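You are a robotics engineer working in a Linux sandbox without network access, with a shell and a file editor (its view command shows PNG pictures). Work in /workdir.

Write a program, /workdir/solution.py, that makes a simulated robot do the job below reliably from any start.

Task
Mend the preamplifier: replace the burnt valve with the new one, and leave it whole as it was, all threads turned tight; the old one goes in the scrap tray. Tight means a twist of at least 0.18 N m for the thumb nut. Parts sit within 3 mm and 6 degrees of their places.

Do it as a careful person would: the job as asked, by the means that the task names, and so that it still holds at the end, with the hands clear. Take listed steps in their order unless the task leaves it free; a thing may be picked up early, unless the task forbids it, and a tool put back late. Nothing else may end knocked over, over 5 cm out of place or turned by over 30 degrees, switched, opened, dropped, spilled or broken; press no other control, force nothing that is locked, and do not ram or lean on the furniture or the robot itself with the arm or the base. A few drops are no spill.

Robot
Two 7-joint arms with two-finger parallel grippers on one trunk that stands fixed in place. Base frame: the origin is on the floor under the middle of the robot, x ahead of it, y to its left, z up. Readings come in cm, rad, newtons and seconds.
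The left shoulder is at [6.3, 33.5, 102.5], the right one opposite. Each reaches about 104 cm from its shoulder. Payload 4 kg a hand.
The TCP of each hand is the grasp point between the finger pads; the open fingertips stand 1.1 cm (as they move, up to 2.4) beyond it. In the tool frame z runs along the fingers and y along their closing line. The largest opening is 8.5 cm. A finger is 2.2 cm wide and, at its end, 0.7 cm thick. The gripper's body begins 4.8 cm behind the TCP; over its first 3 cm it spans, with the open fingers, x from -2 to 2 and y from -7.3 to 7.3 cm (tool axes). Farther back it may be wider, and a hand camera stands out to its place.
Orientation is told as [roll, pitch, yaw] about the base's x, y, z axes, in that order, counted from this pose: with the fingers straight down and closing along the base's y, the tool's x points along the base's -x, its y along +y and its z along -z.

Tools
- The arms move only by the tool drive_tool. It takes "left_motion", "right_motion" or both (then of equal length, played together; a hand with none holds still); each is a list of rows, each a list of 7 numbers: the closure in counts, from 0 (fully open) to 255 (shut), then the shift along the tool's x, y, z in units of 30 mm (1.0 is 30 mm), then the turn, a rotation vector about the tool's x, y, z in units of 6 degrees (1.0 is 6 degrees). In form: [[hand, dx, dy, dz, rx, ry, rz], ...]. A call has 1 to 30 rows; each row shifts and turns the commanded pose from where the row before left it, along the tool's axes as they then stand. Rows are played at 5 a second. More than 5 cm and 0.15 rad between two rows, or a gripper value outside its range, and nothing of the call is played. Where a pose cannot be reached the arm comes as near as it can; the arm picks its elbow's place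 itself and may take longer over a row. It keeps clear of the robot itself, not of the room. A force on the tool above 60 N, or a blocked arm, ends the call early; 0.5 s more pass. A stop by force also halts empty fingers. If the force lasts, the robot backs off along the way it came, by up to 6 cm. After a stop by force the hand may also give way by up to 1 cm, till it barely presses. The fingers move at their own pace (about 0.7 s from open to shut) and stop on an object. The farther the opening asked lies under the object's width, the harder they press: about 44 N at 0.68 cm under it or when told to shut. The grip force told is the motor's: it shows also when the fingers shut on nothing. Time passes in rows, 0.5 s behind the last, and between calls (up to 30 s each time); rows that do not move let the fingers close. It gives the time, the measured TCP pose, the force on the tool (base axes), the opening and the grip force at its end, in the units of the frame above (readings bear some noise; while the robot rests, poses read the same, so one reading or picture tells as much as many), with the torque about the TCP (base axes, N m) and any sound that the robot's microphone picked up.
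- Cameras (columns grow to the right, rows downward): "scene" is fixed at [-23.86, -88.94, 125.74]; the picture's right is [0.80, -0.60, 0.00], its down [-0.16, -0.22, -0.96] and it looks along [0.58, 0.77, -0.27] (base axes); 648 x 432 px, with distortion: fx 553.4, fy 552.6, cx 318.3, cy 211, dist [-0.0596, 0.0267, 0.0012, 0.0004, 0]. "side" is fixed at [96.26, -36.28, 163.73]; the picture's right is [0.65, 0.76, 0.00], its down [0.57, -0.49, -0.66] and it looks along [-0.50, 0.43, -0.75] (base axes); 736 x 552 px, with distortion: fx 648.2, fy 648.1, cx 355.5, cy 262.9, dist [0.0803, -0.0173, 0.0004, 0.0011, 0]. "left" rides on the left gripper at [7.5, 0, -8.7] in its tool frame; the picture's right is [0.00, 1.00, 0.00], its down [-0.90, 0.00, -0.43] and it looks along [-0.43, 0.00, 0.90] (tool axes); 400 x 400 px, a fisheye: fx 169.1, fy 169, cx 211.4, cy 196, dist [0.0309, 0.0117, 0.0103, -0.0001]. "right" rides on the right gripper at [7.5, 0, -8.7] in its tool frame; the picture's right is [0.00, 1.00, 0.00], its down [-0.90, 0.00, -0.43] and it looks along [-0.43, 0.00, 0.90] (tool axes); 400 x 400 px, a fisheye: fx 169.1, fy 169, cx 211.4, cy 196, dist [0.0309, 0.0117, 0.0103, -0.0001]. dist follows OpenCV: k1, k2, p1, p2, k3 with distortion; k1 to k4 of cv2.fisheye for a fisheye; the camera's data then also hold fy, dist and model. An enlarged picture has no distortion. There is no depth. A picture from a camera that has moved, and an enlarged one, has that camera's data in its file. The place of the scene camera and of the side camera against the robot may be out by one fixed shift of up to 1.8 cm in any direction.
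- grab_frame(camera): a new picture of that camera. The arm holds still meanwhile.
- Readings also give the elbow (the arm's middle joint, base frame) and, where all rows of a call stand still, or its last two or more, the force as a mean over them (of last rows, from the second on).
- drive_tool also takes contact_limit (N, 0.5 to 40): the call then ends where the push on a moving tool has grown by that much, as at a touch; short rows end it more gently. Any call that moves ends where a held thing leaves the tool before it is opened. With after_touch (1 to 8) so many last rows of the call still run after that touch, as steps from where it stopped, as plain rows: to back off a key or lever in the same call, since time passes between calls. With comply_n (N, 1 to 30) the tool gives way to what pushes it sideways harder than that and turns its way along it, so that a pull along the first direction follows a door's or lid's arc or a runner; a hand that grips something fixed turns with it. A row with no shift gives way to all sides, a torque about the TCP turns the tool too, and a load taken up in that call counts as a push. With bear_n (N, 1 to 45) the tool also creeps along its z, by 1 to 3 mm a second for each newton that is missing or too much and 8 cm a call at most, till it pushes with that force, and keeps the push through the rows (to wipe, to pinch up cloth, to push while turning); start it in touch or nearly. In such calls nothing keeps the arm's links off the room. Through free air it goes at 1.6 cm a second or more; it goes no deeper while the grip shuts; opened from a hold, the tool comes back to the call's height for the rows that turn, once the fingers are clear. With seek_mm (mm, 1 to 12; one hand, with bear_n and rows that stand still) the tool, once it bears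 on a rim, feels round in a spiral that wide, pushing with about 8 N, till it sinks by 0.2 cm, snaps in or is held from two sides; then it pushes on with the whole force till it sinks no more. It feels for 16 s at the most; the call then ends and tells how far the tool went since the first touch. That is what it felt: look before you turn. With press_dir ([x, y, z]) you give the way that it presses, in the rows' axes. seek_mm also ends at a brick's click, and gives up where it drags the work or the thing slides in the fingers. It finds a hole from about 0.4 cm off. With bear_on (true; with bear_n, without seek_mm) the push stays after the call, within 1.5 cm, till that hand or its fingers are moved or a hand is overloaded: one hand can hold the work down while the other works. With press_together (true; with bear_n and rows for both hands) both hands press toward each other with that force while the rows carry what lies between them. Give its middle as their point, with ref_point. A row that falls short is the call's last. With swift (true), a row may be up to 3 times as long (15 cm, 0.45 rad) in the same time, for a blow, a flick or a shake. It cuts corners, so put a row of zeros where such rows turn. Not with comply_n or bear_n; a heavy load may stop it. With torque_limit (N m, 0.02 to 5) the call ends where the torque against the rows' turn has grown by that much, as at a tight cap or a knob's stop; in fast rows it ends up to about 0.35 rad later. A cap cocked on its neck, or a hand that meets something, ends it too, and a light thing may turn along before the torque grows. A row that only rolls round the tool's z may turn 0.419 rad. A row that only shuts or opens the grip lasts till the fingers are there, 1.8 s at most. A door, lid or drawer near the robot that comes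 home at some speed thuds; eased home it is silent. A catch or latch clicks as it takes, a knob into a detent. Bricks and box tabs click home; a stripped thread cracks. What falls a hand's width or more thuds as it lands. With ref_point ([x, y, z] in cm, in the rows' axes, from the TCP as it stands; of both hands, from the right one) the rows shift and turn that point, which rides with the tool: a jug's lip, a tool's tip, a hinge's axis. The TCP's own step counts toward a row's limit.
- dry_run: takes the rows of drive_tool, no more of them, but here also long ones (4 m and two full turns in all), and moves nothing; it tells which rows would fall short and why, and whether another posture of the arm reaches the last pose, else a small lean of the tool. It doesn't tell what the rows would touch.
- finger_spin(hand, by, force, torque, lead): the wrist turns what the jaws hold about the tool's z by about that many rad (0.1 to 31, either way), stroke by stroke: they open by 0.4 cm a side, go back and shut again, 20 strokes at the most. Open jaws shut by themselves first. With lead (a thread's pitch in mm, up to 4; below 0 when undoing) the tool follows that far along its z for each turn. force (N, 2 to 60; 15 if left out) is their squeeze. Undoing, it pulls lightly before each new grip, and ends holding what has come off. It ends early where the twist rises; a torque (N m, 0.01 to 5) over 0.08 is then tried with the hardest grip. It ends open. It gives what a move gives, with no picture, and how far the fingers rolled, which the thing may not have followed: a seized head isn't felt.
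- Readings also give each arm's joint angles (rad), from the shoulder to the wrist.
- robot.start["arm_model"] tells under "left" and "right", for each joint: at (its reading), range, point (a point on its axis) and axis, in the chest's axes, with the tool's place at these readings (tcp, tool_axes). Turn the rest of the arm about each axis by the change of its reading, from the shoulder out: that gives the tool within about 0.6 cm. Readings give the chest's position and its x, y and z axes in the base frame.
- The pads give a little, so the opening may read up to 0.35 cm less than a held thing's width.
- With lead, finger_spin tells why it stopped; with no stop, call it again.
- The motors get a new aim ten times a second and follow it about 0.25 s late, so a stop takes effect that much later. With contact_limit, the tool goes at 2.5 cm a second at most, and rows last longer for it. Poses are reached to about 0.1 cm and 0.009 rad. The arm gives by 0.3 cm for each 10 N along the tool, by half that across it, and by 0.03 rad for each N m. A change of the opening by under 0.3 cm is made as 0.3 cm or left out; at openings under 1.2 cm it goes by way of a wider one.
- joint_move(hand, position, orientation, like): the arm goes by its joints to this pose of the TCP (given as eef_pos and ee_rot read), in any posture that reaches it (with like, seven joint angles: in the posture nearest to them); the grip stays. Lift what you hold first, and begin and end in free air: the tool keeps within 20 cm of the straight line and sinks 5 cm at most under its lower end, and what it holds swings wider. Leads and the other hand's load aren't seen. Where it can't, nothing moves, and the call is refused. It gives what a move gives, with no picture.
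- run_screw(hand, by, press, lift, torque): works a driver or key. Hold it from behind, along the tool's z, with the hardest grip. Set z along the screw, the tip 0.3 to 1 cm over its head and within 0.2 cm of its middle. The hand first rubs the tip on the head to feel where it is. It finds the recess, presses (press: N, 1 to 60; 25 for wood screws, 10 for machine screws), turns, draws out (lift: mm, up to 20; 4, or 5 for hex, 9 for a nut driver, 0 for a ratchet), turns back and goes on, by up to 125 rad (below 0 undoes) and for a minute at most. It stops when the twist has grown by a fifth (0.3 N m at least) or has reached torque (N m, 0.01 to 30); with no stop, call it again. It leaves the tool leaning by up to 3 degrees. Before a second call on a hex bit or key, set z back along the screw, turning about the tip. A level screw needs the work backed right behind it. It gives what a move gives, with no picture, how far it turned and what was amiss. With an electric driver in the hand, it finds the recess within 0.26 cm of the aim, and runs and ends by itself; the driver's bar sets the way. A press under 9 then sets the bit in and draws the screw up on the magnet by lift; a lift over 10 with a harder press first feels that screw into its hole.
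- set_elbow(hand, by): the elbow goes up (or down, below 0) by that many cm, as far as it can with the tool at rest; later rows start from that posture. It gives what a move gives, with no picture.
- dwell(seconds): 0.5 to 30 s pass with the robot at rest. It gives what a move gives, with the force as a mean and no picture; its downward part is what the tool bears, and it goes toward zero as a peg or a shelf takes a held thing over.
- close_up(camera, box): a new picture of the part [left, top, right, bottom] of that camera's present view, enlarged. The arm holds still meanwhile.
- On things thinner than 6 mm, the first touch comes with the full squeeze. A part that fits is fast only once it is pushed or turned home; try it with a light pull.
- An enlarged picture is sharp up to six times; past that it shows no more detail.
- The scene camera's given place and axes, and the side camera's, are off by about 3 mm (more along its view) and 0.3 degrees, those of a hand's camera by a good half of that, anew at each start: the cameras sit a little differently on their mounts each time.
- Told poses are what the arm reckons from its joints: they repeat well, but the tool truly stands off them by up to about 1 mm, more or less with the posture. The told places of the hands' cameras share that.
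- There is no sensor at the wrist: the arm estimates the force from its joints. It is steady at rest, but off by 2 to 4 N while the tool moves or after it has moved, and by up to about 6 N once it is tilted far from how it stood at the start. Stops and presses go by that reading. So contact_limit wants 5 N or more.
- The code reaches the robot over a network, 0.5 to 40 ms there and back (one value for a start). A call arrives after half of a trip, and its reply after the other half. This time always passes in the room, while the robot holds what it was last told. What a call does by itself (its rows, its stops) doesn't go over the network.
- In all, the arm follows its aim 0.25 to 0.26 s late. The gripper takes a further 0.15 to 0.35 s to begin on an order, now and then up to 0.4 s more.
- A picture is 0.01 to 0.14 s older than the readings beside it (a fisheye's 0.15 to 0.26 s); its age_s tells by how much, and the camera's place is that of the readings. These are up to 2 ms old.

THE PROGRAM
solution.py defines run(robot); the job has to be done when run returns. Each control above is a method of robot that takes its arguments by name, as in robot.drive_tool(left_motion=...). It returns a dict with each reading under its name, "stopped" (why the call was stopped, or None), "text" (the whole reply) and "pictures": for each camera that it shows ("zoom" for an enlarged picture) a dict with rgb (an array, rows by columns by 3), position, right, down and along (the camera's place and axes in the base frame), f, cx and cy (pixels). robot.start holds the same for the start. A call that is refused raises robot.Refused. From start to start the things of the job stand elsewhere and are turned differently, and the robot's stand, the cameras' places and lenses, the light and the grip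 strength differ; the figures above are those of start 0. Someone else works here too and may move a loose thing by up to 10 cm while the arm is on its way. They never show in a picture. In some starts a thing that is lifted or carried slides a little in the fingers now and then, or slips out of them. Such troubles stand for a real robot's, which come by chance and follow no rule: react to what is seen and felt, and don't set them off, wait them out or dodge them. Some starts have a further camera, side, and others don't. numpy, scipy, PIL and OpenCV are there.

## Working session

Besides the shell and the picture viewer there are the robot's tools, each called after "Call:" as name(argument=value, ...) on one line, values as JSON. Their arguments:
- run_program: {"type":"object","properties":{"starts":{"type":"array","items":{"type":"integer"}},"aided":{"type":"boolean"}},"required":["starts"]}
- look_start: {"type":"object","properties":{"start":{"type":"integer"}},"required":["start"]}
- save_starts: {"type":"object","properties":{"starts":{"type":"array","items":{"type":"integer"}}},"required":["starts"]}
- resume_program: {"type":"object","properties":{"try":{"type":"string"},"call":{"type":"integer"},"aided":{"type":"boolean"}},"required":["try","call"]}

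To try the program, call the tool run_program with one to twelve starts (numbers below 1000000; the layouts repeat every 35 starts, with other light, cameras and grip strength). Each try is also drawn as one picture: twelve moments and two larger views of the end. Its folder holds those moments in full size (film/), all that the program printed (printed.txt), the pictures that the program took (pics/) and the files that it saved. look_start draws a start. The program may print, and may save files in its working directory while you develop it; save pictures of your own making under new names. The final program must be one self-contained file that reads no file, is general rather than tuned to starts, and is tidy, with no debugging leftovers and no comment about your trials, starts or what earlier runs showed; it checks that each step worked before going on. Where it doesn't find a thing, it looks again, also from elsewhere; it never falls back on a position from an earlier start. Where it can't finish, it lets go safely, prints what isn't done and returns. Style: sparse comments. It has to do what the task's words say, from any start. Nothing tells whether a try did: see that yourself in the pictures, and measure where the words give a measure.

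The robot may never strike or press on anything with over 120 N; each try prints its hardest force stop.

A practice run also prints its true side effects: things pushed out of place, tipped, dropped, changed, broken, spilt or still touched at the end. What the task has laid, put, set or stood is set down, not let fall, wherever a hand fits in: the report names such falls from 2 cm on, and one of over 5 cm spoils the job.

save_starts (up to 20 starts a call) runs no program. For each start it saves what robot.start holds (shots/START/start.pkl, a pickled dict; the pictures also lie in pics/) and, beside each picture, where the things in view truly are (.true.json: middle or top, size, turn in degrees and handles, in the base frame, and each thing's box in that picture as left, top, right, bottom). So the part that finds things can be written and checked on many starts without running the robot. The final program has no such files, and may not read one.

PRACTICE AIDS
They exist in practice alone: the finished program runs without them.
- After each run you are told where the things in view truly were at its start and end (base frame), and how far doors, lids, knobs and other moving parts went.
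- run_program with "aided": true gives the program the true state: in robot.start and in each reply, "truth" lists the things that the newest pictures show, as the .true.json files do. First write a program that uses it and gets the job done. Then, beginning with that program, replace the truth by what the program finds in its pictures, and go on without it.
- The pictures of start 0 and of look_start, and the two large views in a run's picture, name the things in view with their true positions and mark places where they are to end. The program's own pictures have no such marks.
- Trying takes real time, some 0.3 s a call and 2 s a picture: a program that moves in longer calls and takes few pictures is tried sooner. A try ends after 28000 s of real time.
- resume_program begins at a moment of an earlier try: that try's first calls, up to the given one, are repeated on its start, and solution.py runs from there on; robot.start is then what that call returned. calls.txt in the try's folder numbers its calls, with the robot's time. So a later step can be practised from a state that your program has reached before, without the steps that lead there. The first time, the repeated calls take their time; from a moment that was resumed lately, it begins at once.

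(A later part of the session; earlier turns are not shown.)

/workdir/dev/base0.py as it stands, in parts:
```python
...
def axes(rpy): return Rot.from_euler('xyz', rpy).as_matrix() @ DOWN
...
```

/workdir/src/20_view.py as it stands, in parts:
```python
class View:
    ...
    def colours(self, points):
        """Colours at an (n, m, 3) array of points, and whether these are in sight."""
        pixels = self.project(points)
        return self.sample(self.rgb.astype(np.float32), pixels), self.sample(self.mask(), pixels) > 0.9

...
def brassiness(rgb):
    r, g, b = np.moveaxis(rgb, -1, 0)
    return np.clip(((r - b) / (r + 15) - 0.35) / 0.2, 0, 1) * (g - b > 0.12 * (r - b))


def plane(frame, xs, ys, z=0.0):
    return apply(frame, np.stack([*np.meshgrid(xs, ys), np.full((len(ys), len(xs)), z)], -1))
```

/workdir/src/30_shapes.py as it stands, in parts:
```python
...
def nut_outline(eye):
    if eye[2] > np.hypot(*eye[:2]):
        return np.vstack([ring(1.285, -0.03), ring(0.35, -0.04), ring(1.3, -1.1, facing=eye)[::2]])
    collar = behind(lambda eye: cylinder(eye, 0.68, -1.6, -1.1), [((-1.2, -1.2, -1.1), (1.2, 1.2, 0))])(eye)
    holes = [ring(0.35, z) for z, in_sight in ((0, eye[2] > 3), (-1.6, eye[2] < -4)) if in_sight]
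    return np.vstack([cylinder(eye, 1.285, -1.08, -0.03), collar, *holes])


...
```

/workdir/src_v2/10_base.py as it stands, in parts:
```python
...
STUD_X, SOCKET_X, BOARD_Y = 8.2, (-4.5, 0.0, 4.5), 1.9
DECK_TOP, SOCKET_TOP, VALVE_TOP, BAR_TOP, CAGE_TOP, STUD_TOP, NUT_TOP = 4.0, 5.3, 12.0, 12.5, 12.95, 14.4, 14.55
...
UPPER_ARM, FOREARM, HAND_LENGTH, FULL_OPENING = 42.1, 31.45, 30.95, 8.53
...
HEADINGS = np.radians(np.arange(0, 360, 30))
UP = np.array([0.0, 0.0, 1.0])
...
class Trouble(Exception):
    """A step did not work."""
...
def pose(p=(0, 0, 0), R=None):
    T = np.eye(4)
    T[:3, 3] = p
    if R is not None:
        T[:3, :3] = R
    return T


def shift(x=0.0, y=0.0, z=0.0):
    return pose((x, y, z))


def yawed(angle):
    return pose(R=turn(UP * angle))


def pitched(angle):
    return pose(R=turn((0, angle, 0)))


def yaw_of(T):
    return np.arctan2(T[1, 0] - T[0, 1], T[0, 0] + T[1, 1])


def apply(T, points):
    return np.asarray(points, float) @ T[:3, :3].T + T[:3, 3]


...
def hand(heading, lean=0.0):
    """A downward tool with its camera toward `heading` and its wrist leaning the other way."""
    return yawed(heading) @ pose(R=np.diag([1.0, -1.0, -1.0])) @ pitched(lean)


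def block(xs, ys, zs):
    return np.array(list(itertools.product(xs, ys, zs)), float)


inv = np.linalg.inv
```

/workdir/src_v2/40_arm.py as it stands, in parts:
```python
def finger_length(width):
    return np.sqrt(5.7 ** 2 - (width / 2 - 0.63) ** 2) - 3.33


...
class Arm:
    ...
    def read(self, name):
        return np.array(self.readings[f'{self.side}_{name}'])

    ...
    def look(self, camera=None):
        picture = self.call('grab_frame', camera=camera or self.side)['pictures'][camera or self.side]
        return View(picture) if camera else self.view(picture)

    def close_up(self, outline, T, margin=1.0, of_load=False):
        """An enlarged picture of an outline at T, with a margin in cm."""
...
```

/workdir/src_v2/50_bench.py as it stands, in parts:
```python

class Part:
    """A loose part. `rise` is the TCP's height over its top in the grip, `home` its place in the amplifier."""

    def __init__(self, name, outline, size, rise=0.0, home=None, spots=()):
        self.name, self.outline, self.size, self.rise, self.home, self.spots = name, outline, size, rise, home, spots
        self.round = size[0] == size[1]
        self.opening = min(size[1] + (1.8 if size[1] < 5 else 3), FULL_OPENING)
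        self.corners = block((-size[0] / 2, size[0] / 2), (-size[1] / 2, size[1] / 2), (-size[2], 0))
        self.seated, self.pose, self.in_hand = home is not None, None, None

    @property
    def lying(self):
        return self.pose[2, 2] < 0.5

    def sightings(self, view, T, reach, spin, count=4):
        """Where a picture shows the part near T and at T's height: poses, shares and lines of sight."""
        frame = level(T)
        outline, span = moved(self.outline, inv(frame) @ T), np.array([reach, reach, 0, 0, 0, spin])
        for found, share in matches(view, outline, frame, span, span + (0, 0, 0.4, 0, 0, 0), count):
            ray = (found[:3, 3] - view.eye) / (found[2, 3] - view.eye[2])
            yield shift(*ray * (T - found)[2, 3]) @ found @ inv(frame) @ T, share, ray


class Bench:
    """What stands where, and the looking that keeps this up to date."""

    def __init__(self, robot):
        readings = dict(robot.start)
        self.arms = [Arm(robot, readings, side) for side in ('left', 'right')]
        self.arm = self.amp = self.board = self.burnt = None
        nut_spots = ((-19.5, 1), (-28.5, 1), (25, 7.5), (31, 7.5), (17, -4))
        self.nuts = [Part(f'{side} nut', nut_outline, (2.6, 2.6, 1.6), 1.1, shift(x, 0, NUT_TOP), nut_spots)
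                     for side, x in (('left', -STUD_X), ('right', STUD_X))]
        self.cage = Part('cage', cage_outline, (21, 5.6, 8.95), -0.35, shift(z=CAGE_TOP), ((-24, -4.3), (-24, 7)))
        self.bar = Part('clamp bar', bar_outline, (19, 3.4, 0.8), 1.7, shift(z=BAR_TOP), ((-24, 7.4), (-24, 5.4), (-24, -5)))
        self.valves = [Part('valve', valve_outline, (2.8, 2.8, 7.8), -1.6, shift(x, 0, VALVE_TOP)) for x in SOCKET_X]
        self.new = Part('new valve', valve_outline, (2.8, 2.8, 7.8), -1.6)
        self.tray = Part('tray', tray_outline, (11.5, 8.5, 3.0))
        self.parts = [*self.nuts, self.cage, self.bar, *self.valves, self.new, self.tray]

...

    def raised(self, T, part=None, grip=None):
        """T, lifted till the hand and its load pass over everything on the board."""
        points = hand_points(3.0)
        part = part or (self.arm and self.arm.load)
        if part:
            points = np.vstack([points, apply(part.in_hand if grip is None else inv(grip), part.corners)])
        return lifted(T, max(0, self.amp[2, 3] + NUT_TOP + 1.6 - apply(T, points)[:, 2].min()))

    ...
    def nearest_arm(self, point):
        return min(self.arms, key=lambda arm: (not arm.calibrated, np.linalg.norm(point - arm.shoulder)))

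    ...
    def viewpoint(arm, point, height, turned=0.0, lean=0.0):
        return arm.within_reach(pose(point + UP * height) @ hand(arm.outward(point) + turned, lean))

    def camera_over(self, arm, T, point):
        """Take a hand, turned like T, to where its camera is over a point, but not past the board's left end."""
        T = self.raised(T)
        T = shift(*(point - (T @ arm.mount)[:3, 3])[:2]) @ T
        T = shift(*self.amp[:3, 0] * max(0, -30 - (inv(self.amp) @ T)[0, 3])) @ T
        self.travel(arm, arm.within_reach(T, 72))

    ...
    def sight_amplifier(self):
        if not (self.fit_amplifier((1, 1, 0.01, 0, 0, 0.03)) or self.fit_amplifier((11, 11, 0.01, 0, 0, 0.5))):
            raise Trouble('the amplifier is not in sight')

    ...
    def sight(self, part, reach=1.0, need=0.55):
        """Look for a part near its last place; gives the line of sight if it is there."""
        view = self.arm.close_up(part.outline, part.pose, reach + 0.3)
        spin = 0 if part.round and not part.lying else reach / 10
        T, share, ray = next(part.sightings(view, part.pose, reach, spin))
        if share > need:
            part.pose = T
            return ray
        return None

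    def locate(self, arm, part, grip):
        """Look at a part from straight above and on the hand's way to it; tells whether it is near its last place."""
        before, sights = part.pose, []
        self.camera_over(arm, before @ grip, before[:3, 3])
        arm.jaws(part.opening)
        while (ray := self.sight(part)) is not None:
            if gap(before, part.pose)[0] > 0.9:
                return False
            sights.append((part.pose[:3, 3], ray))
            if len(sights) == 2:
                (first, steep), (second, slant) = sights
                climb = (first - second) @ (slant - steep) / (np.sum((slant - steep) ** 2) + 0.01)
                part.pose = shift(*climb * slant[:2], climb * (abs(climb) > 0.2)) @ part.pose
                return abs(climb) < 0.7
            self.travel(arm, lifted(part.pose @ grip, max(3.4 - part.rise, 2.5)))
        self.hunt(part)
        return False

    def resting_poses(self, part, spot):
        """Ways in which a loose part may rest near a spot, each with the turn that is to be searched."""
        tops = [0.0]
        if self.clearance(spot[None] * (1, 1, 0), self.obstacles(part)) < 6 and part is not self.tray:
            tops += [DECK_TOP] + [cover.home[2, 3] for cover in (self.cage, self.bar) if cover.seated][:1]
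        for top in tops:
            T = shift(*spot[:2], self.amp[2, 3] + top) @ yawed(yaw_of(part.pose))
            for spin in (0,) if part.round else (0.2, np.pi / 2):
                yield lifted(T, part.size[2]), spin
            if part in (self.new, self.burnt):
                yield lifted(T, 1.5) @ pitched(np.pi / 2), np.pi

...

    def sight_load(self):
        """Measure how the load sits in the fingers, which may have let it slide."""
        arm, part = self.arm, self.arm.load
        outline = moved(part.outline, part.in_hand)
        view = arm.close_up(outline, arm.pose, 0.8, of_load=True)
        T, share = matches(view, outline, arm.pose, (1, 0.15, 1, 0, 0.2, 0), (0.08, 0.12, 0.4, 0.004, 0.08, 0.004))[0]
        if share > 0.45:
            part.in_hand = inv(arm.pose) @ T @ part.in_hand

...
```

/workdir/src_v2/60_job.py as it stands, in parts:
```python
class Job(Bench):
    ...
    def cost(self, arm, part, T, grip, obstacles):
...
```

```bash
cd /workdir && cat src/60_job.py; cat build.sh exp.sh dev/hook.py dev/exp0.py
```

```text
class Job(Bench):
    def grips(self, part):
        """Ways to hold a part: its pose, the tool's pose in its frame, and a cost."""
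        if part.lying:
            for angle, lean in itertools.product((0, np.pi), (0, 0.4, -0.4, 0.7, -0.7, 0.85, -0.85)):
                tool = pose(apply(part.pose, (0, 0, -2.6)) + 1.1 * UP) @ hand(yaw_of(part.pose) + angle, lean)
                yield part.pose, inv(part.pose) @ tool, abs(lean)
            return
        for lean in (0,) if part in self.nuts else (0, 0.1, -0.1, 0.2, -0.2, 0.3, -0.3, 0.4):
            rise = part.rise + (1.1 * abs(np.sin(lean)) - 2.3 * (1 - np.cos(lean)) if part is self.bar else 0)
            for angle in HEADINGS if part.round else (0, np.pi):
                if part.round:
                    start = pose(part.pose[:3, 3]) @ yawed(yaw_of(self.amp) + angle)
                    yield start, shift(z=rise) @ hand(0, lean), 15 * abs(lean)
                else:
                    yield part.pose, shift(z=rise) @ hand(angle, lean), 15 * abs(lean)

    def cost(self, arm, part, T, grip, obstacles):
        tool = T @ grip
        strain = arm.strain(tool) + arm.strain(self.raised(tool, part, grip))
        if strain == np.inf:
            return strain
        points = apply(tool, hand_points(part.opening))
        room = self.clearance(points, obstacles)
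        if room < 0.1 or points[:, 2].min() < min(self.amp[2, 3], *apply(T, part.corners)[:, 2]):
            return np.inf
        return strain + 3 * max(1.2 - room, 0)

    def best_place(self, arm, part, start, grip, places):
        obstacles = self.obstacles(part)
        options = [(extra + self.cost(arm, part, T, grip, obstacles), T) for T, extra in places(start)]
        return min([(np.inf, None)] + options, key=lambda option: option[0])

    def plan(self, part, places):
        """The arm and the grip that serve best both where the part is and where it is to go."""
        obstacles, best = self.obstacles(part), (np.inf,)
        options = [(extra + (arm is not self.arm) + self.cost(arm, part, start, grip, obstacles), arm, start, grip)
                   for arm in self.arms if arm.calibrated for start, grip, extra in self.grips(part)]
        for cost, arm, start, grip in sorted(options, key=lambda option: option[0])[:40]:
            if cost < best[0]:
                cost += self.best_place(arm, part, start, grip, places)[0]
                best = min(best, (cost, arm, start, grip), key=lambda option: option[0])
        if best[0] == np.inf:
            raise Trouble(f'no hand can get at the {part.name}')
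        return best[1:]

    def parking(self, part):
        """Free places on the mat."""
        obstacles, found = self.obstacles(part), []
        for rank, spot in enumerate(part.spots):
            T = self.board @ shift(*spot, part.size[2])
            footprint = plane(T, *(np.linspace(-s / 2, s / 2, 15) for s in part.size[:2]), -part.size[2])
            if self.clearance(footprint.reshape(-1, 3), obstacles) > 0.5:
                found += [(T @ yawed(angle), 0.5 * rank) for angle in (HEADINGS if part.round else [0])]
        return lambda start: found

    def homing(self, part):
        def places(start):
            home = self.amp @ part.home
            if part in self.nuts:
                return [(home @ yawed(angle), 0) for angle in HEADINGS]
            if part.round:
                return [(pose(home[:3, 3]) @ yawed(yaw_of(start) + angle), 6 * (angle > 0)) for angle in HEADINGS]
            return [(home, 0)]
        return places

    def scrapping(self, start):
        """Poses of a valve that lies on the tray's floor, or leans far over with its pins on it."""
        floor = self.tray.pose @ shift(z=-2.6)
        return [(floor @ yawed(angle) @ shift(x, 0, z) @ pitched(-lean) @ shift(z=7.8),
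                 20 * max(0.87 - lean, 0) + 2 * abs(np.sin(angle)))
                for x, z, lean in ((3.9, 1.5, np.pi / 2), (3.3, 0.6, 0.87), (3.3, 0.55, 0.75), (3.3, 0.45, 0.6), (3.3, 0.35, 0.45))
                for angle in np.add.outer((0, np.pi), (0, 0.3, -0.3, 0.6, -0.6)).flat]

    def reach_for(self, part, places):
        """Put open fingers round a part, looking at it on the way."""
        for _ in range(5):
            arm, part.pose, grip = self.plan(part, places)
            if self.locate(arm, part, grip):
                T = part.pose @ grip
                arm.go(lifted(T, arm.pose[2, 3] - T[2, 3]))
                arm.ease(T)
                arm.settle(T)
                return arm
        raise Trouble(f'the {part.name} is not where it was')

    @staticmethod
    def grasp(arm, part):
        arm.jaws(0)
        if abs(arm.width - part.size[1] + 0.1) > 0.35:
            raise Trouble(f'the fingers missed the {part.name}')
        part.in_hand = inv(arm.pose) @ part.pose
        part.in_hand[1, 3] = 0
        arm.load, part.seated = part, False
        arm.go(lifted(arm.pose, 3.0), step=0.4)

    def take(self, part, places):
        if not (self.arm and self.arm.load):
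            self.grasp(self.reach_for(part, places), part)
        self.rise()

    def bring(self, part, places):
        """Carry the load over the best of its places, and give that place."""
        arm = self.arm
        cost, goal = self.best_place(arm, part, arm.pose @ part.in_hand, inv(part.in_hand), places)
        if cost == np.inf:
            raise Trouble(f'there is no place for the {part.name}')
        self.travel(arm, self.raised(goal @ inv(part.in_hand)))
        self.sight_load()
        return goal

    def height_over(self, goal):
        return (self.arm.pose @ self.arm.load.in_hand - goal)[2, 3]

    def hover(self, goal, height):
        """Hold the load exactly that high over its goal."""
        arm = self.arm
        self.travel(arm, lifted(goal @ inv(arm.load.in_hand), height))
        self.sight_load()
        T = lifted(goal @ inv(arm.load.in_hand), height)
        arm.go(T)
        arm.settle(T)

    def touch_down(self, goal, leeway):
        """Lower the load till it bears; tells whether it came within `leeway` of its goal."""
        for _ in range(2):
            self.arm.feel(lifted(self.arm.pose, -0.7 - self.height_over(goal)))
            if self.height_over(goal) < leeway:
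                return True
        return False

    def let_go(self):
        arm, part = self.arm, self.arm.load
        part.pose, arm.load = arm.pose @ part.in_hand, None
        arm.jaws(part.opening)

    def set_down(self, part, places):
        goal = self.bring(part, places)
        self.hover(goal, 1.5)
        if not self.touch_down(goal, 0.5):
            raise Trouble(f'something lies under the {part.name}')
        self.let_go()
        part.pose = lifted(level(part.pose), (goal - part.pose)[2, 3])
        self.rise()
        if self.sight(part) is None:
            self.hunt(part)

    def insert(self, part, goal, entry, leeway):
        """Lower the load into its place from `entry` above it, and feel for the hole if it meets a rim."""
        for _ in range(2):
            self.hover(goal, entry)
            if self.touch_down(goal, leeway):
                return
            self.arm.press(8, seek_mm=4)
            if self.touch_down(goal, leeway):
                return
            self.arm.go(lifted(self.arm.pose, entry - self.height_over(goal)))
        raise Trouble(f'the {part.name} does not go into its place')

    def look_past_load(self, goal, aside):
        """Look at the amplifier with the load held beside its place."""
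        self.camera_over(self.arm, goal @ inv(self.arm.load.in_hand), goal[:3, 3] + aside)
        self.sight_amplifier()

    def sits_well(self, part):
        part.seated, part.pose = True, self.amp @ part.home
        arm, part.pose, grip = self.plan(part, self.homing(part))
        return self.locate(arm, part, grip) and gap(part.pose, self.amp @ part.home)[0] < 0.35

    def spin(self, nut, way, **options):
        """One bout of strokes on a nut that is on its stud; gives why it stopped."""
        arm = self.reach_for(nut, self.parking(nut) if way < 0 else self.homing(nut))
        reply = arm.call('finger_spin', hand=arm.side, by=31 * way, lead=way * 10 * PITCH, **options)
        height = nut.pose[2, 3] - self.amp[2, 3] - NUT_TOP
        turns = reply.get('fingers rolled', 0) / (2 * np.pi)
        nut.pose = lifted(nut.pose, np.clip(height - PITCH * turns, 0, THREAD) - height)
        return reply['stopped'] or ''

    def unscrew(self, nut):
        for _ in range(7):
            if 'come off' in self.spin(nut, -1, force=25):
                nut.pose = level(self.arm.pose @ hand(0)) @ shift(z=-nut.rise - 0.2)
                return self.grasp(self.arm, nut)
            self.arm.jaws(nut.opening)
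        raise Trouble(f'the {nut.name} does not come off')

    def put_aside(self, part):
        if part in self.nuts and part.seated:
            self.unscrew(part)
        self.take(part, self.parking(part))
        self.set_down(part, self.parking(part))

    def scrap_valve(self):
        valve = self.burnt
        if valve.seated or self.arm.load or not self.tray_is_filled():
            self.take(valve, self.scrapping)
            arm = self.arm
            self.sight_tray(arm.pose)
            goal, tray = self.bring(valve, self.scrapping), self.tray.pose
            self.hover(goal, 3.5)
            if self.sight(self.tray, need=0.35) is None or gap(tray, self.tray.pose)[0] > 0.6:
                raise Trouble('the tray is not where it was')
            if not self.touch_down(goal, 0.8):
                raise Trouble('the burnt valve does not reach the floor of the tray')
            self.let_go()
            arm.go(arm.pose @ shift(z=-4), step=1.0)
            valve.pose = self.tray.pose @ shift(3.9, 0, -1.1) @ pitched(np.pi / 2)
            if not self.tray_is_filled():
                raise Trouble('the burnt valve is not in the tray')

    def plug_valve(self):
        valve, places = self.new, self.homing(self.new)
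        self.take(valve, places)
        arm = self.arm
        goal = self.bring(valve, places)
        self.look_past_load(goal, 1.5 * goal[:3, 0])
        socket = self.sight_target(socket_outline, self.amp @ valve.home @ shift(z=SOCKET_TOP - VALVE_TOP))
        goal = pose(socket[:3, 3] + UP * (VALVE_TOP - SOCKET_TOP), goal[:3, :3])
        self.insert(valve, goal, 2.0, 0.75)
        if 'snap' not in str(arm.press(28).get('heard')) and not arm.feel(lifted(arm.pose, 1.5), limit=8.0):
            raise Trouble('the new valve is not fast in its socket')
        self.let_go()
        if not self.sits_well(valve):
            raise Trouble('the new valve does not sit in its socket')

    def refit(self, part):
        places = self.homing(part)
        self.take(part, places)
        self.look_past_load(self.amp @ part.home, -9 * self.amp[:3, 1])
        left, right = (self.sight_target(stud_outline, self.stud(nut))[:3, 3] for nut in self.nuts)
        self.place_amplifier(shift(*(left + right)[:2] / 2, self.amp[2, 3]) @ yawed(np.arctan2(*(right - left)[1::-1])))
        self.insert(part, self.bring(part, places), STUD_TOP - part.home[2, 3] + 1.4, 0.4)
        self.let_go()
        if not self.sits_well(part):
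            raise Trouble(f'the {part.name} does not sit in its place')

    def start_nut(self, nut):
        places = self.homing(nut)
        self.take(nut, places)
        goal = self.bring(nut, places)
        self.look_past_load(goal, 1.5 * goal[:3, 0])
        stud = self.sight_target(stud_outline, self.stud(nut))
        goal = pose(stud[:3, 3] + UP * (NUT_TOP + THREAD - STUD_TOP), goal[:3, :3])
        self.insert(nut, goal, 1.6, 0.4)
        self.let_go()
        nut.seated, nut.pose = True, goal

    def fasten(self, nut):
        """Screw a nut down till two bouts in a row end at the torque, and it is seen to sit on the cage."""
        if not nut.seated:
            self.start_nut(nut)
        stops = 0
        for _ in range(9):
            stopped = self.spin(nut, 1, force=20, torque=TIGHT)
            stops = stops + 1 if 'twist' in stopped or 'too hard' in stopped else 0
            self.arm.jaws(nut.opening)
            if stops >= 2 and self.sits_well(nut):
                return
        self.unscrew(nut)
        raise Trouble(f'the {nut.name} does not screw down')

    def recover(self):
        """Take stock after a trouble: note where a lost load fell, open empty fingers and rise."""
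        arm = self.arm
        if not arm:
            return
        arm.call('dwell', seconds=1.0)
        if arm.lost_load:
            part = arm.load
            self.let_go()
            spot = part.pose[:3, 3]
            part.seated = part.home is not None and np.hypot(*(spot - (self.amp @ part.home)[:3, 3])[:2]) < 1
            part.pose = self.amp @ part.home if part.seated else next(self.resting_poses(part, spot))[0]
        elif not arm.load:
            arm.jaws(min(max(arm.width + 1, 4.6), FULL_OPENING))
        self.rise()

    def persist(self, step, *arguments):
        for attempt in range(6):
            try:
                if attempt:
                    self.recover()
                step(*arguments)
                return True
            except Trouble as trouble:
                print(f'Trouble: {trouble}.')
        return False

    def stand_down(self):
        """Put down what is still held, on the mat, and take the hands away."""
        if self.arm and self.arm.load:
            arm, part = self.arm, self.arm.load
            start = arm.pose @ part.in_hand
            spot = self.board @ shift(*(part.spots[0] if part.spots else (17.5, 6.4)), part.size[2])
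            self.travel(arm, self.raised(pose(spot[:3, 3], start[:3, :3]) @ inv(part.in_hand)))
            self.touch_down(spot, 0.5)
            self.let_go()
        self.retire()

    def steps(self):
        yield 'find the amplifier', self.survey
        for part in (*self.nuts, self.cage, self.bar):
            yield f'take off the {part.name}', self.put_aside, part
        yield 'find the burnt valve', self.find_burnt_valve
        yield 'put the burnt valve in the tray', self.scrap_valve
        yield 'plug in the new valve', self.plug_valve
        for part in (self.bar, self.cage):
            yield f'put back the {part.name}', self.refit, part
        for nut in self.nuts:
            yield f'screw on the {nut.name}', self.fasten, nut


def run(robot):
    job = Job(robot)
    steps = list(job.steps())
    while steps and job.persist(*steps[0][1:]):
        print(f'Done: {steps.pop(0)[0]}.')
    if steps:
        print('Not done:', '; '.join(step[0] for step in steps))
    if not job.persist(job.stand_down):
        print('Not done: take the hands away.')
#!/bin/bash
# build.sh            -> dev build;  build.sh final -> clean build;  build.sh RUN CALL -> dev build that replays a log
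cd /workdir
if [ "$1" = final ]; then cat src/*.py > solution.py
else cat src/*.py dev/hook.py > solution.py
  [ -n "$2" ] && sed -i "s#^_REPLAY = None#_REPLAY = ('/workdir/runs/$1/log.pkl', $2)#" solution.py
  [ -n "$LIMIT" ] && sed -i "s#^_LIMIT = 9e99#_LIMIT = $(( $(date +%s) + 60 * $LIMIT ))#" solution.py
fi
python -m py_compile solution.py && wc -l solution.py
#!/bin/bash
cd /workdir; cat src/*.py dev/hook.py dev/exp0.py dev/exp1.py > solution.py; python -m py_compile solution.py


# ---- development only ----
import pickle as _pk, os as _os, traceback as _tb, time as _time
_REPLAY = None
_LIMIT = 9e99
_log, _sheet, _G = [], [], {'truth': None, 'n': 0, 'job': None}
_print = print
def print(*a):
    line = ' '.join(map(str, a))
    with open('log.txt', 'a') as f: f.write(line + '\n')
    if line.startswith(('Trouble', 'Not done', 'Traceback', 'calls')): _print(line)
def _show(T): return '%s y%.2f t%.1f,%.1f' % (np.round(T[:3, 3], 2).tolist(), np.degrees(yaw_of(T)), *np.degrees(T[:2, 2]))
def _pack(r):
    r = dict(r)
    if r.get('pictures'): r['pictures'] = {k: {**p, 'rgb': cv2.imencode('.png', p['rgb'])[1]} for k, p in r['pictures'].items()}
    return r
def _unpack(r):
    r = dict(r)
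    if r.get('pictures'): r['pictures'] = {k: {**p, 'rgb': cv2.imdecode(p['rgb'], 1)} for k, p in r['pictures'].items()}
    return r
class _Rec:
    def __init__(s, robot):
        s.robot, s.Refused, s.old = robot, robot.Refused, []
        s.start = robot.start
        if _REPLAY:
            s.old = _pk.load(open(_REPLAY[0], 'rb'))[:_REPLAY[1] + 1]; s.start = _unpack(s.old[0][2])
        _log.append(('start', {}, _pack(s.start))); _G['truth'] = s.start.get('truth')
    def __getattr__(s, name):
        def call(**k):
            n = _G['n'] = len(_log)
            if _time.time() > _LIMIT: raise SystemError('dev time limit')
            if n < len(s.old):
                if s.old[n][0] != name: print('!! replay differs', n, name, s.old[n][0])
                r = _unpack(s.old[n][2])
            else:
                r = getattr(s.robot, name)(**k)
            _log.append((name, k, _pack(r)))
            if r.get('truth'): _G['truth'] = r['truth']
            h = k.get('hand') or ('left' if 'left_motion' in k else 'right' if 'right_motion' in k else None)
            if h:
                o = {a: b for a, b in k.items() if a in ('contact_limit', 'bear_n', 'seek_mm', 'by')}
                print('   #%d %s %s n%d %s p%s w%.2f F%s q%s' % (n, h[0], name[:5], len(k.get(h + '_motion', [])), o or '', r[h + '_eef_pos'], r[h + '_gripper_width'], r[h + '_force'], np.round(r[h + '_joint angles'], 1).tolist()),
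                      *['%s=%s' % (a, r[a]) for a in ('stopped', 'heard', 'fingers rolled') if r.get(a)])
            return r
        return call
_matches = matches
def matches(v, outline, T, span, slack=None, count=4):
    m = _matches(v, outline, T, span, slack, count)
    import sys
    who = sys._getframe(1).f_code.co_name; F, share = m[0]
    if who == 'sightings':
        fr = sys._getframe(2)
        while fr.f_code.co_name.startswith('<'): fr = fr.f_back
        who = fr.f_code.co_name + ':' + fr.f_back.f_code.co_name
    job = _G['job']; P = F @ job.arm.load.in_hand if who == 'sight_load' else F
    near = ''
    ts = [t for t in (_G['truth'] or []) if 'foot_top_z' in t]
    if who in ('fit_amplifier', 'sight_target'):
        ts = [t for t in ts if t['name'] == 'preamplifier chassis']
        if ts:
            A = shift(*ts[0]['centre'][:2], ts[0]['foot_top_z'][0]) @ yawed(np.radians(ts[0]['yaw'])) @ shift(y=-1.9)
            near = 'inA ' + _show(inv(A) @ P)
    elif ts:
        t = min(ts, key=lambda t: np.linalg.norm(np.r_[t['centre'][:2], t['foot_top_z'][1]] - P[:3, 3]))
        near = '%s err%s tilt%s' % (t['name'], np.round(P[:3, 3] - np.r_[t['centre'][:2], t['foot_top_z'][1]], 2).tolist(), t['tilt'])
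    print('  fit #%d %s %s share %s moved %s | %s' % (_G['n'], who, _show(P), [round(float(s), 2) for _, s in m[:3]], _show(inv(T) @ F), near))
    im = v.rgb[..., ::-1].copy(); mk = v.mask(); im[mk < .5] = im[mk < .5] // 2 + np.uint8((60, 0, 60))
    for p in trace(v, outline, F)[0]:
        if np.abs(p).max() < 5000: cv2.circle(im, (int(p[0] * 16), int(p[1] * 16)), 12, (0, 255, 0), -1, cv2.LINE_AA, 4)
    cv2.putText(im, '%d %s %.2f' % (_G['n'], who, share), (3, 16), 0, .6, (0, 255, 255), 1)
    cv2.imwrite('fit_%04d%s.jpg' % (_G['n'], ('_%d' % len(_sheet)) * who.startswith('hunt')), im, [cv2.IMWRITE_JPEG_QUALITY, 92])
    _sheet.append(dict(n=_G['n'], who=who, error=job.arm.error if job.arm else None, cover=v.cover, T=T, F=F, P=P, share=share, span=span, slack=slack,
                       load=job.arm and job.arm.load and job.arm.load.name, in_hand=job.arm and job.arm.load and job.arm.load.in_hand, tool=job.arm and job.arm.pose))
    return m
_init = Bench.__init__
def _i(self, robot): _G['job'] = self; _init(self, robot)
Bench.__init__ = _i
_cal = Bench.calibrate
def _c(self, arm): _cal(self, arm); print('  CAL', arm.side, np.round(arm.error[:3], 3), np.round(arm.error[3:], 4), _show(self.amp))
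Bench.calibrate = _c
_loc = Bench.locate
def _l(self, arm, part, grip):
    b = part.pose; r = _loc(self, arm, part, grip)
    ts = [t for t in (_G['truth'] or []) if 'foot_top_z' in t]; e = ''
    if ts:
        t = min(ts, key=lambda t: np.linalg.norm(np.r_[t['centre'][:2], t['foot_top_z'][1]] - part.pose[:3, 3]))
        e = '%s err%s' % (t['name'], np.round(part.pose[:3, 3] - np.r_[t['centre'][:2], t['foot_top_z'][1]], 2).tolist())
    print('  LOC #%d' % _G['n'], part.name, r, _show(part.pose), 'by', np.round((part.pose - b)[:3, 3], 2).tolist(), e); return r
Bench.locate = _l
_run = run
def run(robot):
    t = _time.time(); rec = _Rec(robot)
    try: _run(rec)
    except Exception: print(_tb.format_exc())
    _pk.dump(_log, open('log.pkl', 'wb')); _pk.dump(_sheet, open('fits.pkl', 'wb'))
    print('calls', len(_log), 'real', round(_time.time() - t), 'began', _time.strftime('%H:%M:%S', _time.gmtime(t)))

import pickle, re
def setup_job(robot, name, side):
    """A Job in the state of an earlier try, as far as its calibration goes."""
    class R: pass
    st = _unpack(pickle.load(open('/workdir/runs/%s/log.pkl' % name, 'rb'))[0][2])
    now = robot.start; rec = _Rec(robot); rec.start = st
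    job = Job(rec); rd = job.arms[0].readings; rd.update({k: v for k, v in now.items() if k != 'pictures'})
    for l in open('/workdir/runs/%s/log.txt' % name):
        if l.startswith('  CAL'):
            x = [float(v) for v in re.findall(r'-?\d+\.\d*(?:e-?\d+)?', l)]
            arm = job.arms[l.split()[1] == 'right']; arm.error, arm.calibrated = np.array(x[:6]), True
            job.place_amplifier(shift(*x[6:9]) @ yawed(np.radians(x[9])))
    job.board = job.amp
    job.new.pose, job.tray.pose = job.board @ shift(17.5, 6.4, 7.9), job.board @ shift(27.2, -1.6, 3.0)
    job.arm = job.arms[side == 'right']
    return job, job.arm, rd
def finish():
    _pk.dump(_log, open('log.pkl', 'wb')); _pk.dump(_sheet, open('fits.pkl', 'wb'))
def run(robot):
    try: experiment(robot)
    except Exception: print(_tb.format_exc())
    finish()
```

```bash
cd /workdir; echo ------; cat dev/exp1.py; echo ------; cat dev/t6.py; echo ------; cat dev/t12.py; echo ------; cat dev/lib.py; echo -----; cat dev/ev.py; ls runs | tail -30; nproc; free -g
```

```text
------
def experiment(robot):
    job, arm, rd = setup_job(robot, '021_start13', 'left')
    arm.jaws(4.4)
    p = np.array([47.2, 54.0, 91.0])
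    for k, (h, heading, dx) in enumerate(((8, -0.5, 7.5), (8, 1.0, 7.5), (8, 2.2, 7.5), (6, 2.2, 0), (6, 0.8, 0), (6, -0.8, 0))):
        T = pose(p + UP * h) @ hand(heading)
        T = shift(*(-dx * T[:2, 0])) @ T
        job.travel(arm, T)
        for m in ((13, 1.0) if k < 2 else (1.0,)):
            arm.close_up(nut_outline, pose(p + 0.8 * UP), m)
------
# planner check over all layouts, with true places
exec(open('dev/lib.py').read())
sys.path.insert(0,'.'); from dev_list import things
class R: pass
for i in [int(a) for a in sys.argv[1:]] or range(35):
    r=R(); r.start=pickle.load(open(f'shots/{i}/start.pkl','rb')); ch=[t for k,t in things(i).items() if k[0]=='preamplifier chassis'][0]
    j=Job(r); A=shift(*ch['centre'][:2],76.9)@yawed(np.radians(ch['yaw']))@shift(y=-1.9)
    j.place_amplifier(A); j.board=A; j.new.pose, j.tray.pose = A @ shift(17.5, 6.4, 7.9), A @ shift(27.2, -1.6, 3.0)
    for a in j.arms: a.calibrated=np.hypot(*(A[:3,3]-a.shoulder)[:2])<84
    j.burnt=j.valves[2]; j.new.home=j.burnt.home; out='%d %s'%(i,''.join(a.side[0] for a in j.arms if a.calibrated)); t=time.time()
    for p,kind in [(j.nuts[0],'p'),(j.nuts[1],'p'),(j.cage,'p'),(j.bar,'p'),(j.burnt,'s'),(j.new,'h'),(j.bar,'h'),(j.cage,'h'),(j.nuts[0],'h'),(j.nuts[1],'h')]:
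        pl={'p':j.parking,'h':j.homing,'s':lambda p:j.scrapping}[kind](p)
        try: arm,start,grip=j.plan(p,pl)
        except Trouble as e: out+=' | FAIL '+p.name; continue
        j.arm=arm; c,goal=j.best_place(arm,p,start,grip,pl); c0=j.cost(arm,p,start,grip,j.obstacles(p))
        t0,t1=inv(A)@start@grip,inv(A)@goal@grip; hd=lambda T:round(np.degrees(np.arctan2(T[1,0],T[0,0])))
        out+=' |%s %d>%d'%(arm.side[0],hd(t0),hd(t1))+(' L%d'%np.degrees(np.arcsin(t1[2,0])) if abs(t1[2,0])>.01 else '')+(' @%d'%round(t1[0,3]) if kind=='p' and p.round else '')+(' c%.0f'%(c+c0) if c+c0>7 else '')
        p.pose=goal if kind!='s' else j.tray.pose @ shift(3.9, 0, -1.0) @ pitched(np.pi / 2)
    print(out,round(time.time()-t,1))
------
exec(open('dev/lib.py').read())
O={'left nut':nut_outline,'right nut':nut_outline,'cage':cage_outline,'clamp bar':bar_outline,'new valve':valve_outline,'burnt valve':burnt_outline}
for s in (0,3,12,18,25,32):
    r=Run('020_start%d'%s); print('==',s)
    for f in r.fits:
        n=f['n']; ts=[t for t in r.log[n][2].get('truth') or [] if 'foot_top_z' in t]
        if f['who']=='sight_target' and f['load'] in ('left nut','right nut','new valve'):
            c=[t for t in ts if t['name']=='preamplifier chassis']
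            if not c: continue
            A=shift(*c[0]['centre'][:2],c[0]['foot_top_z'][0])@yawed(np.radians(c[0]['yaw']))@shift(y=-1.9)
            p=(inv(A)@f['F'])[:3,3]; tx={'left nut':-8.2,'right nut':8.2,'new valve':4.5}[f['load']]
            e=A[:3,:3]@np.r_[p[0]-tx,p[1],0]
            print('  ',n,'target err in tool',np.round(f['tool'][:3,:3].T@e,2),round(f['share'],2))
        if f['who']=='sight_load' and f['load'] in ('left nut','right nut','new valve'):
            v=r.view(n); ih=inv(f['F'])@f['P']; 
            out=moved(O[f['load']],ih)
            T,sh=matches(v,out,f['tool'],(1,0.15,1,0,0.2,0),(0.08,0.15,0.4,0.004,0.08,0.004))[0]
            P=T@ih
            t=min(ts,key=lambda t: np.linalg.norm(np.r_[t['centre'][:2],t['foot_top_z'][1]]-P[:3,3]))
            tr=apply(inv(f['tool']),np.r_[t['centre'][:2],t['foot_top_z'][1]])
            print('  ',n,f['load'],'old %.2f'%f['share'],np.round((inv(f['tool'])@f['P'])[:3,3],2),'new %.2f'%sh,np.round((inv(f['tool'])@P)[:3,3],2),'true',np.round(tr,2))
------
import pickle,sys,glob,time
for _f in sorted(glob.glob('/workdir/src/*.py')): exec(compile(open(_f).read(),_f,'exec'))
def overlay(view,outline,T,label='',size=500):
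    s=size/view.rgb.shape[1]
    im=cv2.resize(view.rgb[...,::-1],None,fx=s,fy=s,interpolation=cv2.INTER_CUBIC)
    m=cv2.resize(view.mask(),im.shape[1::-1])
    im[(m>.2)&(m<.8)]=(255,0,255)
    if outline is not None:
        for p in (trace(view,outline,T)[0]+.5)*s-.5:
            if np.abs(p).max()<5000: cv2.circle(im,(int(p[0]*16),int(p[1]*16)),16,(0,255,0),-1,cv2.LINE_AA,4)
    cv2.putText(im,label,(3,14),0,.5,(0,255,255),1)
    out=np.zeros((size,size,3),np.uint8); out[:im.shape[0]]=im[:size]
    return out
def sheet(ims,cols=3,name='v/m.png'):
    ims=list(ims)
    while len(ims)%cols: ims.append(ims[0]*0)
    cv2.imwrite(name,np.vstack([np.hstack(ims[i:i+cols]) for i in range(0,len(ims),cols)]))
def show(T): return '%s yaw %.2f tilt %.2f,%.2f'%(np.round(T[:3,3],3),np.degrees(yaw_of(T)),*np.degrees(T[:2,2]))
def unpack(p): return {**p,'rgb':cv2.imdecode(p['rgb'],1)}
class Run:
    def __init__(s,name):
        s.log=pickle.load(open(f'/workdir/runs/{name}/log.pkl','rb')); s.fits=pickle.load(open(f'/workdir/runs/{name}/fits.pkl','rb')); s.by={f['n']:f for f in s.fits}
    def view(s,n,error=None):
        f=s.by[n]; p=list(s.log[n][2]['pictures'].values())[0]
        return View(unpack(p),f['error'] if error is None else error,f['cover'])
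    def truth(s,n,name): return [t for t in s.log[n][2].get('truth') or [] if t['name']==name and 'centre' in t]
def score(v,edges,T,blur=1.0):
    px,nr,_=trace(v,lambda e:edges,T)
    return np.log1p(v.edge_strength(px[None],nr[None,:,::-1]*(1,-1),blur)/.03).mean()
def peaks(xs,ys,k=3):
    ys=np.array(ys); i=[j for j in range(1,len(ys)-1) if ys[j]>ys[j-1] and ys[j]>=ys[j+1]]; i.sort(key=lambda j:-ys[j])
    return ' '.join('%.2f(%.1f)'%(xs[j],ys[j]) for j in i[:k])
-----
import sys,re,glob,os
# ev.py BATCH : events worth a look
for d in sorted(glob.glob('runs/%s*'%sys.argv[1])):
    f=d+'/log.txt' if os.path.exists(d+'/log.txt') else d+'/printed.txt'
    print('==',d); n=0; spins=[]
    for l in open(f):
        m=re.search(r'#(\d+)',l)
        if m: n=int(m[1])
        l=re.sub(r' t-?0\.0,-?0\.0| y-?0\.00| q\[.*?\]| tilt0','',l.strip()).replace(', ',',')
        if ' finge ' in l:
            spins.append(re.search(r'rolled=(\S+)',l)[1][:5]+('T' if 'twist' in l else 'H' if 'too hard' in l else 'O' if 'come off' in l else '?' if 'stopped' in l else '')); continue
        s=re.search(r'share \[([\d.]+)',l); show=False
        if s and float(s[1])<0.62 and 'hunt:' not in l: show=True
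        if l.startswith('LOC') and 'False' in l: show=True
        if 'sight_load' in l:
            m=re.search(r'moved \[(.*?)\](?: y\S+)?(?: t(\S+),)?',l); v=[abs(float(x)) for x in m[1].split(',')]
            show|=max(v)>0.3 or abs(float(m[2] or 0))>3
        if re.search('Trouble|Not done|Error|seek|Traceback',l) or ('heard' in l and not re.search('heard=(pop|snap)$',l)) or ('stopped' in l and 'as much as was asked' not in l) or ('stopped' in l and "8.0}" in l): show=True
        if show: print('  ',n,l[:190])
    print('   spins',' '.join(spins))
014_start0
015_start0
016_start0
017_start0
018_start0
019_start0
020_start0
020_start12
020_start18
020_start25
020_start3
020_start32
021_start1
021_start10
021_start11
021_start13
021_start14
021_start2
021_start4
021_start5
021_start6
021_start7
021_start8
021_start9
022_start1
023_start1
024_start9
025_start9
026_start9
027_start13
2
               total        used        free      shared  buff/cache   available
Mem:               3           0           3           0           0           3
Swap:              0           0           0
```

```bash
cd /workdir && cp -r src src_v3 && python - <<'EOF'
import re
def sub(path, a, b, n=1):
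    s = open(path).read()
    assert s.count(a) >= 1, (path, a)
    assert n != 1 or s.count(a) == 1, (path, a, s.count(a))
    open(path, 'w').write(s.replace(a, b))
def between(path, a, b, new):
    s = open(path).read()
    i = s.index(a); j = s.index(b, i) if b else len(s)
    open(path, 'w').write(s[:i] + new + s[j:])
B, J = 'src/50_bench.py', 'src/60_job.py'

between(B, 'class Part:', '    def sightings', '''class Part:
    """A loose part. `rise` is the TCP's height over its top in the grip, `home` its place in the amplifier,
    `spots` are places for it on the mat, and `tilts` the angles at which it can come to rest."""

    def __init__(self, name, outline, size, rise=0.0, home=None, spots=(), tilts=(0,)):
        self.name, self.outline, self.size, self.rise = name, outline, size, rise
        self.home, self.spots, self.tilts = home, spots, tilts
        self.round, self.thin = size[0] == size[1], size[2] < 2
        self.opening = min(size[1] + (1.8 if size[1] < 5 else 3), FULL_OPENING)
        self.corners = block((-size[0] / 2, size[0] / 2), (-size[1] / 2, size[1] / 2), (-size[2], 0))
        self.seated, self.pose, self.in_hand = home is not None, None, None

    @property
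    def lying(self):
        return self.pose[2, 2] < 0.9

    def resting(self, point, heading, tilt=0.0):
        T = yawed(heading) @ pitched(tilt)
        corners = apply(T, self.corners)
        return pose(point - (*corners.mean(0)[:2], corners[:, 2].min())) @ T

''')
sub(B, '''

class Bench:''', '''

class Nut(Part):
    def __init__(self, side, x, spots):
        super().__init__(f'{side} nut', nut_outline, (2.6, 2.6, 1.6), 0.7, shift(x, 0, NUT_TOP), spots,
                         (0, 0.75, np.pi / 2, np.pi))
        self.corners = np.vstack([block((-r, r), (-r, r), [z]) for r, z in ((1.25, 0), (1.25, -1.1), (0.68, -1.6))])


class Bench:''')
between(B, "        nut_spots = ", "        self.cage = ", '''        left, right = ((-19.5, 1), (-28.5, 1)), ((17, -4.5), (25, 7.5), (31, 7.5))
        self.nuts = [Nut('left', -STUD_X, left + right), Nut('right', STUD_X, right + left)]
''')
sub(B, "(19, 3.4, 0.8), 1.7,", "(19, 3.4, 0.8), 1.35,")
between(B, "        self.valves = [Part", "        self.tray = ", '''        *self.valves, self.new = [Part('valve', valve_outline, (2.8, 2.8, 7.8), -1.6, home, tilts=(0, np.pi / 2))
                                  for home in [shift(x, 0, VALVE_TOP) for x in SOCKET_X] + [None]]
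        self.new.name = 'new valve'
''')
sub(B, "self.arm = self.amp = self.board = self.burnt = None", "self.arm = self.amp = self.board = self.burnt = self.missing = None")
between(B, "    @staticmethod\n    def clearance", "    def raised", '''    @staticmethod
    def beyond(points, obstacles):
        """How far each point lies outside each box, along the box's axes."""
        frames, halves = obstacles
        local = points.reshape(-1, 3) @ frames[:, :3, :3].transpose(0, 2, 1) + frames[:, None, :3, 3]
        local[..., :2] = abs(local[..., :2])
        return local - halves[:, None]

    def clearance(self, points, obstacles):
        return self.beyond(points, obstacles).max(2).min()

    def grounded(self, points, obstacles):
        """The points, moved up or down onto whatever is there."""
        beyond = self.beyond(points * (1, 1, 0), obstacles)
        tops = np.where(beyond[..., :2].max(2) < 0, -beyond[..., 2], self.amp[2, 3]).max(0)
        return points * (1, 1, 0) + tops.reshape(*points.shape[:-1], 1) * UP

''')
sub(B, "spin = 0 if part.round and not part.lying else reach / 10", "spin = 0 if part.round and abs(part.pose[2, 2]) > 0.9 else reach / (2 if part.thin and part.round else 10)")
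sub(B, '''        self.camera_over(arm, before @ grip, before[:3, 3])
''', '''        tool = before @ grip
        self.camera_over(arm, tool if tool[2, 2] < -0.9 else self.viewpoint(arm, before[:3, 3], 5), before[:3, 3])
''')
between(B, "    def resting_poses", "    def sight_load", '''    def brass_spots(self, nut, middle):
        """Places round a point that look like a small thing of brass, the likeliest first."""
        x, y, _ = apply(inv(self.board), middle)
        points = plane(self.board, x + np.arange(-18, 18, 0.25), np.arange(-14, 13, 0.25))
        points = self.grounded(points, self.obstacles(nut))
        rgb, visible = self.arm.look().colours(points + UP)
        brass = (brassiness(rgb) * visible).astype(np.float32)
        score = cv2.GaussianBlur(brass, (0, 0), 3) - cv2.GaussianBlur(brass, (0, 0), 7)
        for other in self.nuts:
            if other is not nut:
                score *= np.linalg.norm((points - other.pose[:3, 3])[..., :2], axis=-1) > 2
        peaks = (score == maximum_filter(score, 9)) & (score > 0.06)
        return points[peaks][np.argsort(-score[peaks])]

    def nut_sightings(self, nut, middle):
        """Poses of a nut near a point, from close looks at whatever gleams there."""
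        for spot in self.brass_spots(nut, middle)[:3]:
            self.camera_over(self.arm, self.viewpoint(self.arm, spot, 5), spot)
            view, found = self.arm.close_up(nut_outline, nut.resting(spot, 0), 2.0), []
            for tilt in nut.tilts:
                T, share, _ = next(nut.sightings(view, nut.resting(spot, 0, tilt), 2.0, np.pi * (0 < tilt < np.pi), 8))
                found.append((share * np.sqrt(len(nut_outline(apply(inv(T), view.eye)))), share, T))
            _, share, T = max(found, key=lambda sighting: sighting[0])
            if share > 0.6:
                yield T

    def wide_sightings(self, part, middle):
        """Poses at which a part's outline fits round a point, the best first."""
        view = self.arm.close_up(part.outline, shift(*middle[:2], self.amp[2, 3] + part.size[2]), 13)
        tops, found = [0.0], []
        if np.hypot(*(middle - self.amp[:3, 3])[:2]) < 18 and part is not self.tray:
            tops += [DECK_TOP, VALVE_TOP]
        for top, tilt in itertools.product(tops, part.tilts):
            T = part.resting(middle * (1, 1, 0) + UP * (self.amp[2, 3] + top), yaw_of(part.pose), tilt)
            for spin in (np.pi * (tilt > 0),) if part.round else (0.2, np.pi / 2):
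                found += part.sightings(view, T, 13, spin, 8)
        return [T for T, share, _ in sorted(found, key=lambda sighting: -sighting[1])[:8] if share > 0.5]

    def hunt(self, part):
        """Search for a part round its last place, from several sides, and then all along the board."""
        last, obstacles = part.pose, self.obstacles(part)
        if part.seated:
            self.camera_over(self.arm, self.viewpoint(self.arm, self.amp[:3, 3], 20), self.amp[:3, 3])
            self.sight_amplifier()
            if self.sight(part) is not None:
                return
        sightings = self.nut_sightings if part in self.nuts else self.wide_sightings
        spots = [last[:3, 3]] * 2 + [apply(self.board, (x, -2, 0)) for x in (-28, -14, 0, 14, 28, 44)]
        for spot, turned in zip(spots, itertools.cycle((-1.0, 1.0))):
            arm = self.arm if self.arm.load else self.nearest_arm(spot)
            self.camera_over(arm, self.viewpoint(arm, spot * (1, 1, 0), self.amp[2, 3] + 20, turned), spot)
            for T in sightings(part, spot):
                part.pose = T
                taken = part.round and self.clearance(apply(T, part.corners.mean(0)), obstacles) < 0
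                if not taken and self.sight(part, need=0.65) is not None:
                    part.seated = False
                    return
            part.pose = last
        raise Trouble(f'the {part.name} was not found')

''')

between(J, "    def grips", "        if part.lying:", '''    def nut_grips(self, nut):
        """Grips across the head of a free nut, however it lies, with the fingertips just over the ground."""
        axis, head = nut.pose[:3, 2], apply(nut.pose, (0, 0, -0.55))
        height = head[2] - apply(nut.pose, nut.corners)[:, 2].min()
        headings = yaw_of(self.amp) + HEADINGS if abs(axis[2]) > 0.9 else [np.arctan2(axis[1], axis[0])]
        for heading, angle, lean in itertools.product(headings, (0, np.pi), (0, 0.4, -0.4, 0.7, -0.7, 0.87)):
            start = pose(nut.pose[:3, 3]) @ yawed(heading) @ pitched(np.arccos(np.clip(axis[2], -1, 1)))
            corner, depth = 1.1 * abs(np.sin(lean)) + 0.12, 0.15 if abs(lean) > 0.5 else 0.6
            aside = max(corner + depth * np.cos(lean) - height, 0) / np.sin(lean) if lean else 0
            tool = pose(head) @ hand(heading + angle, lean) @ shift(aside, 0, depth - finger_length(2.5))
            if lean or not nut.lying:
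                yield start, inv(start) @ (tool if lean else start @ shift(z=nut.rise) @ hand(0)), 10 * abs(lean)

    def grips(self, part):
        """Ways to hold a part: its pose, the tool's pose in its frame, and a cost."""
''')
EOF
grep -n "def grips" -A22 src/60_job.py
```

```text
17:    def grips(self, part):
18-        """Ways to hold a part: its pose, the tool's pose in its frame, and a cost."""
19-        if part.lying:
20-            for angle, lean in itertools.product((0, np.pi), (0, 0.4, -0.4, 0.7, -0.7, 0.85, -0.85)):
21-                tool = pose(apply(part.pose, (0, 0, -2.6)) + 1.1 * UP) @ hand(yaw_of(part.pose) + angle, lean)
22-                yield part.pose, inv(part.pose) @ tool, abs(lean)
23-            return
24-        for lean in (0,) if part in self.nuts else (0, 0.1, -0.1, 0.2, -0.2, 0.3, -0.3, 0.4):
25-            rise = part.rise + (1.1 * abs(np.sin(lean)) - 2.3 * (1 - np.cos(lean)) if part is self.bar else 0)
26-            for angle in HEADINGS if part.round else (0, np.pi):
27-                if part.round:
28-                    start = pose(part.pose[:3, 3]) @ yawed(yaw_of(self.amp) + angle)
29-                    yield start, shift(z=rise) @ hand(0, lean), 15 * abs(lean)
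30-                else:
31-                    yield part.pose, shift(z=rise) @ hand(angle, lean), 15 * abs(lean)
32-
33-    def cost(self, arm, part, T, grip, obstacles):
34-        tool = T @ grip
35-        strain = arm.strain(tool) + arm.strain(self.raised(tool, part, grip))
36-        if strain == np.inf:
37-            return strain
38-        points = apply(tool, hand_points(part.opening))
39-        room = self.clearance(points, obstacles)
```

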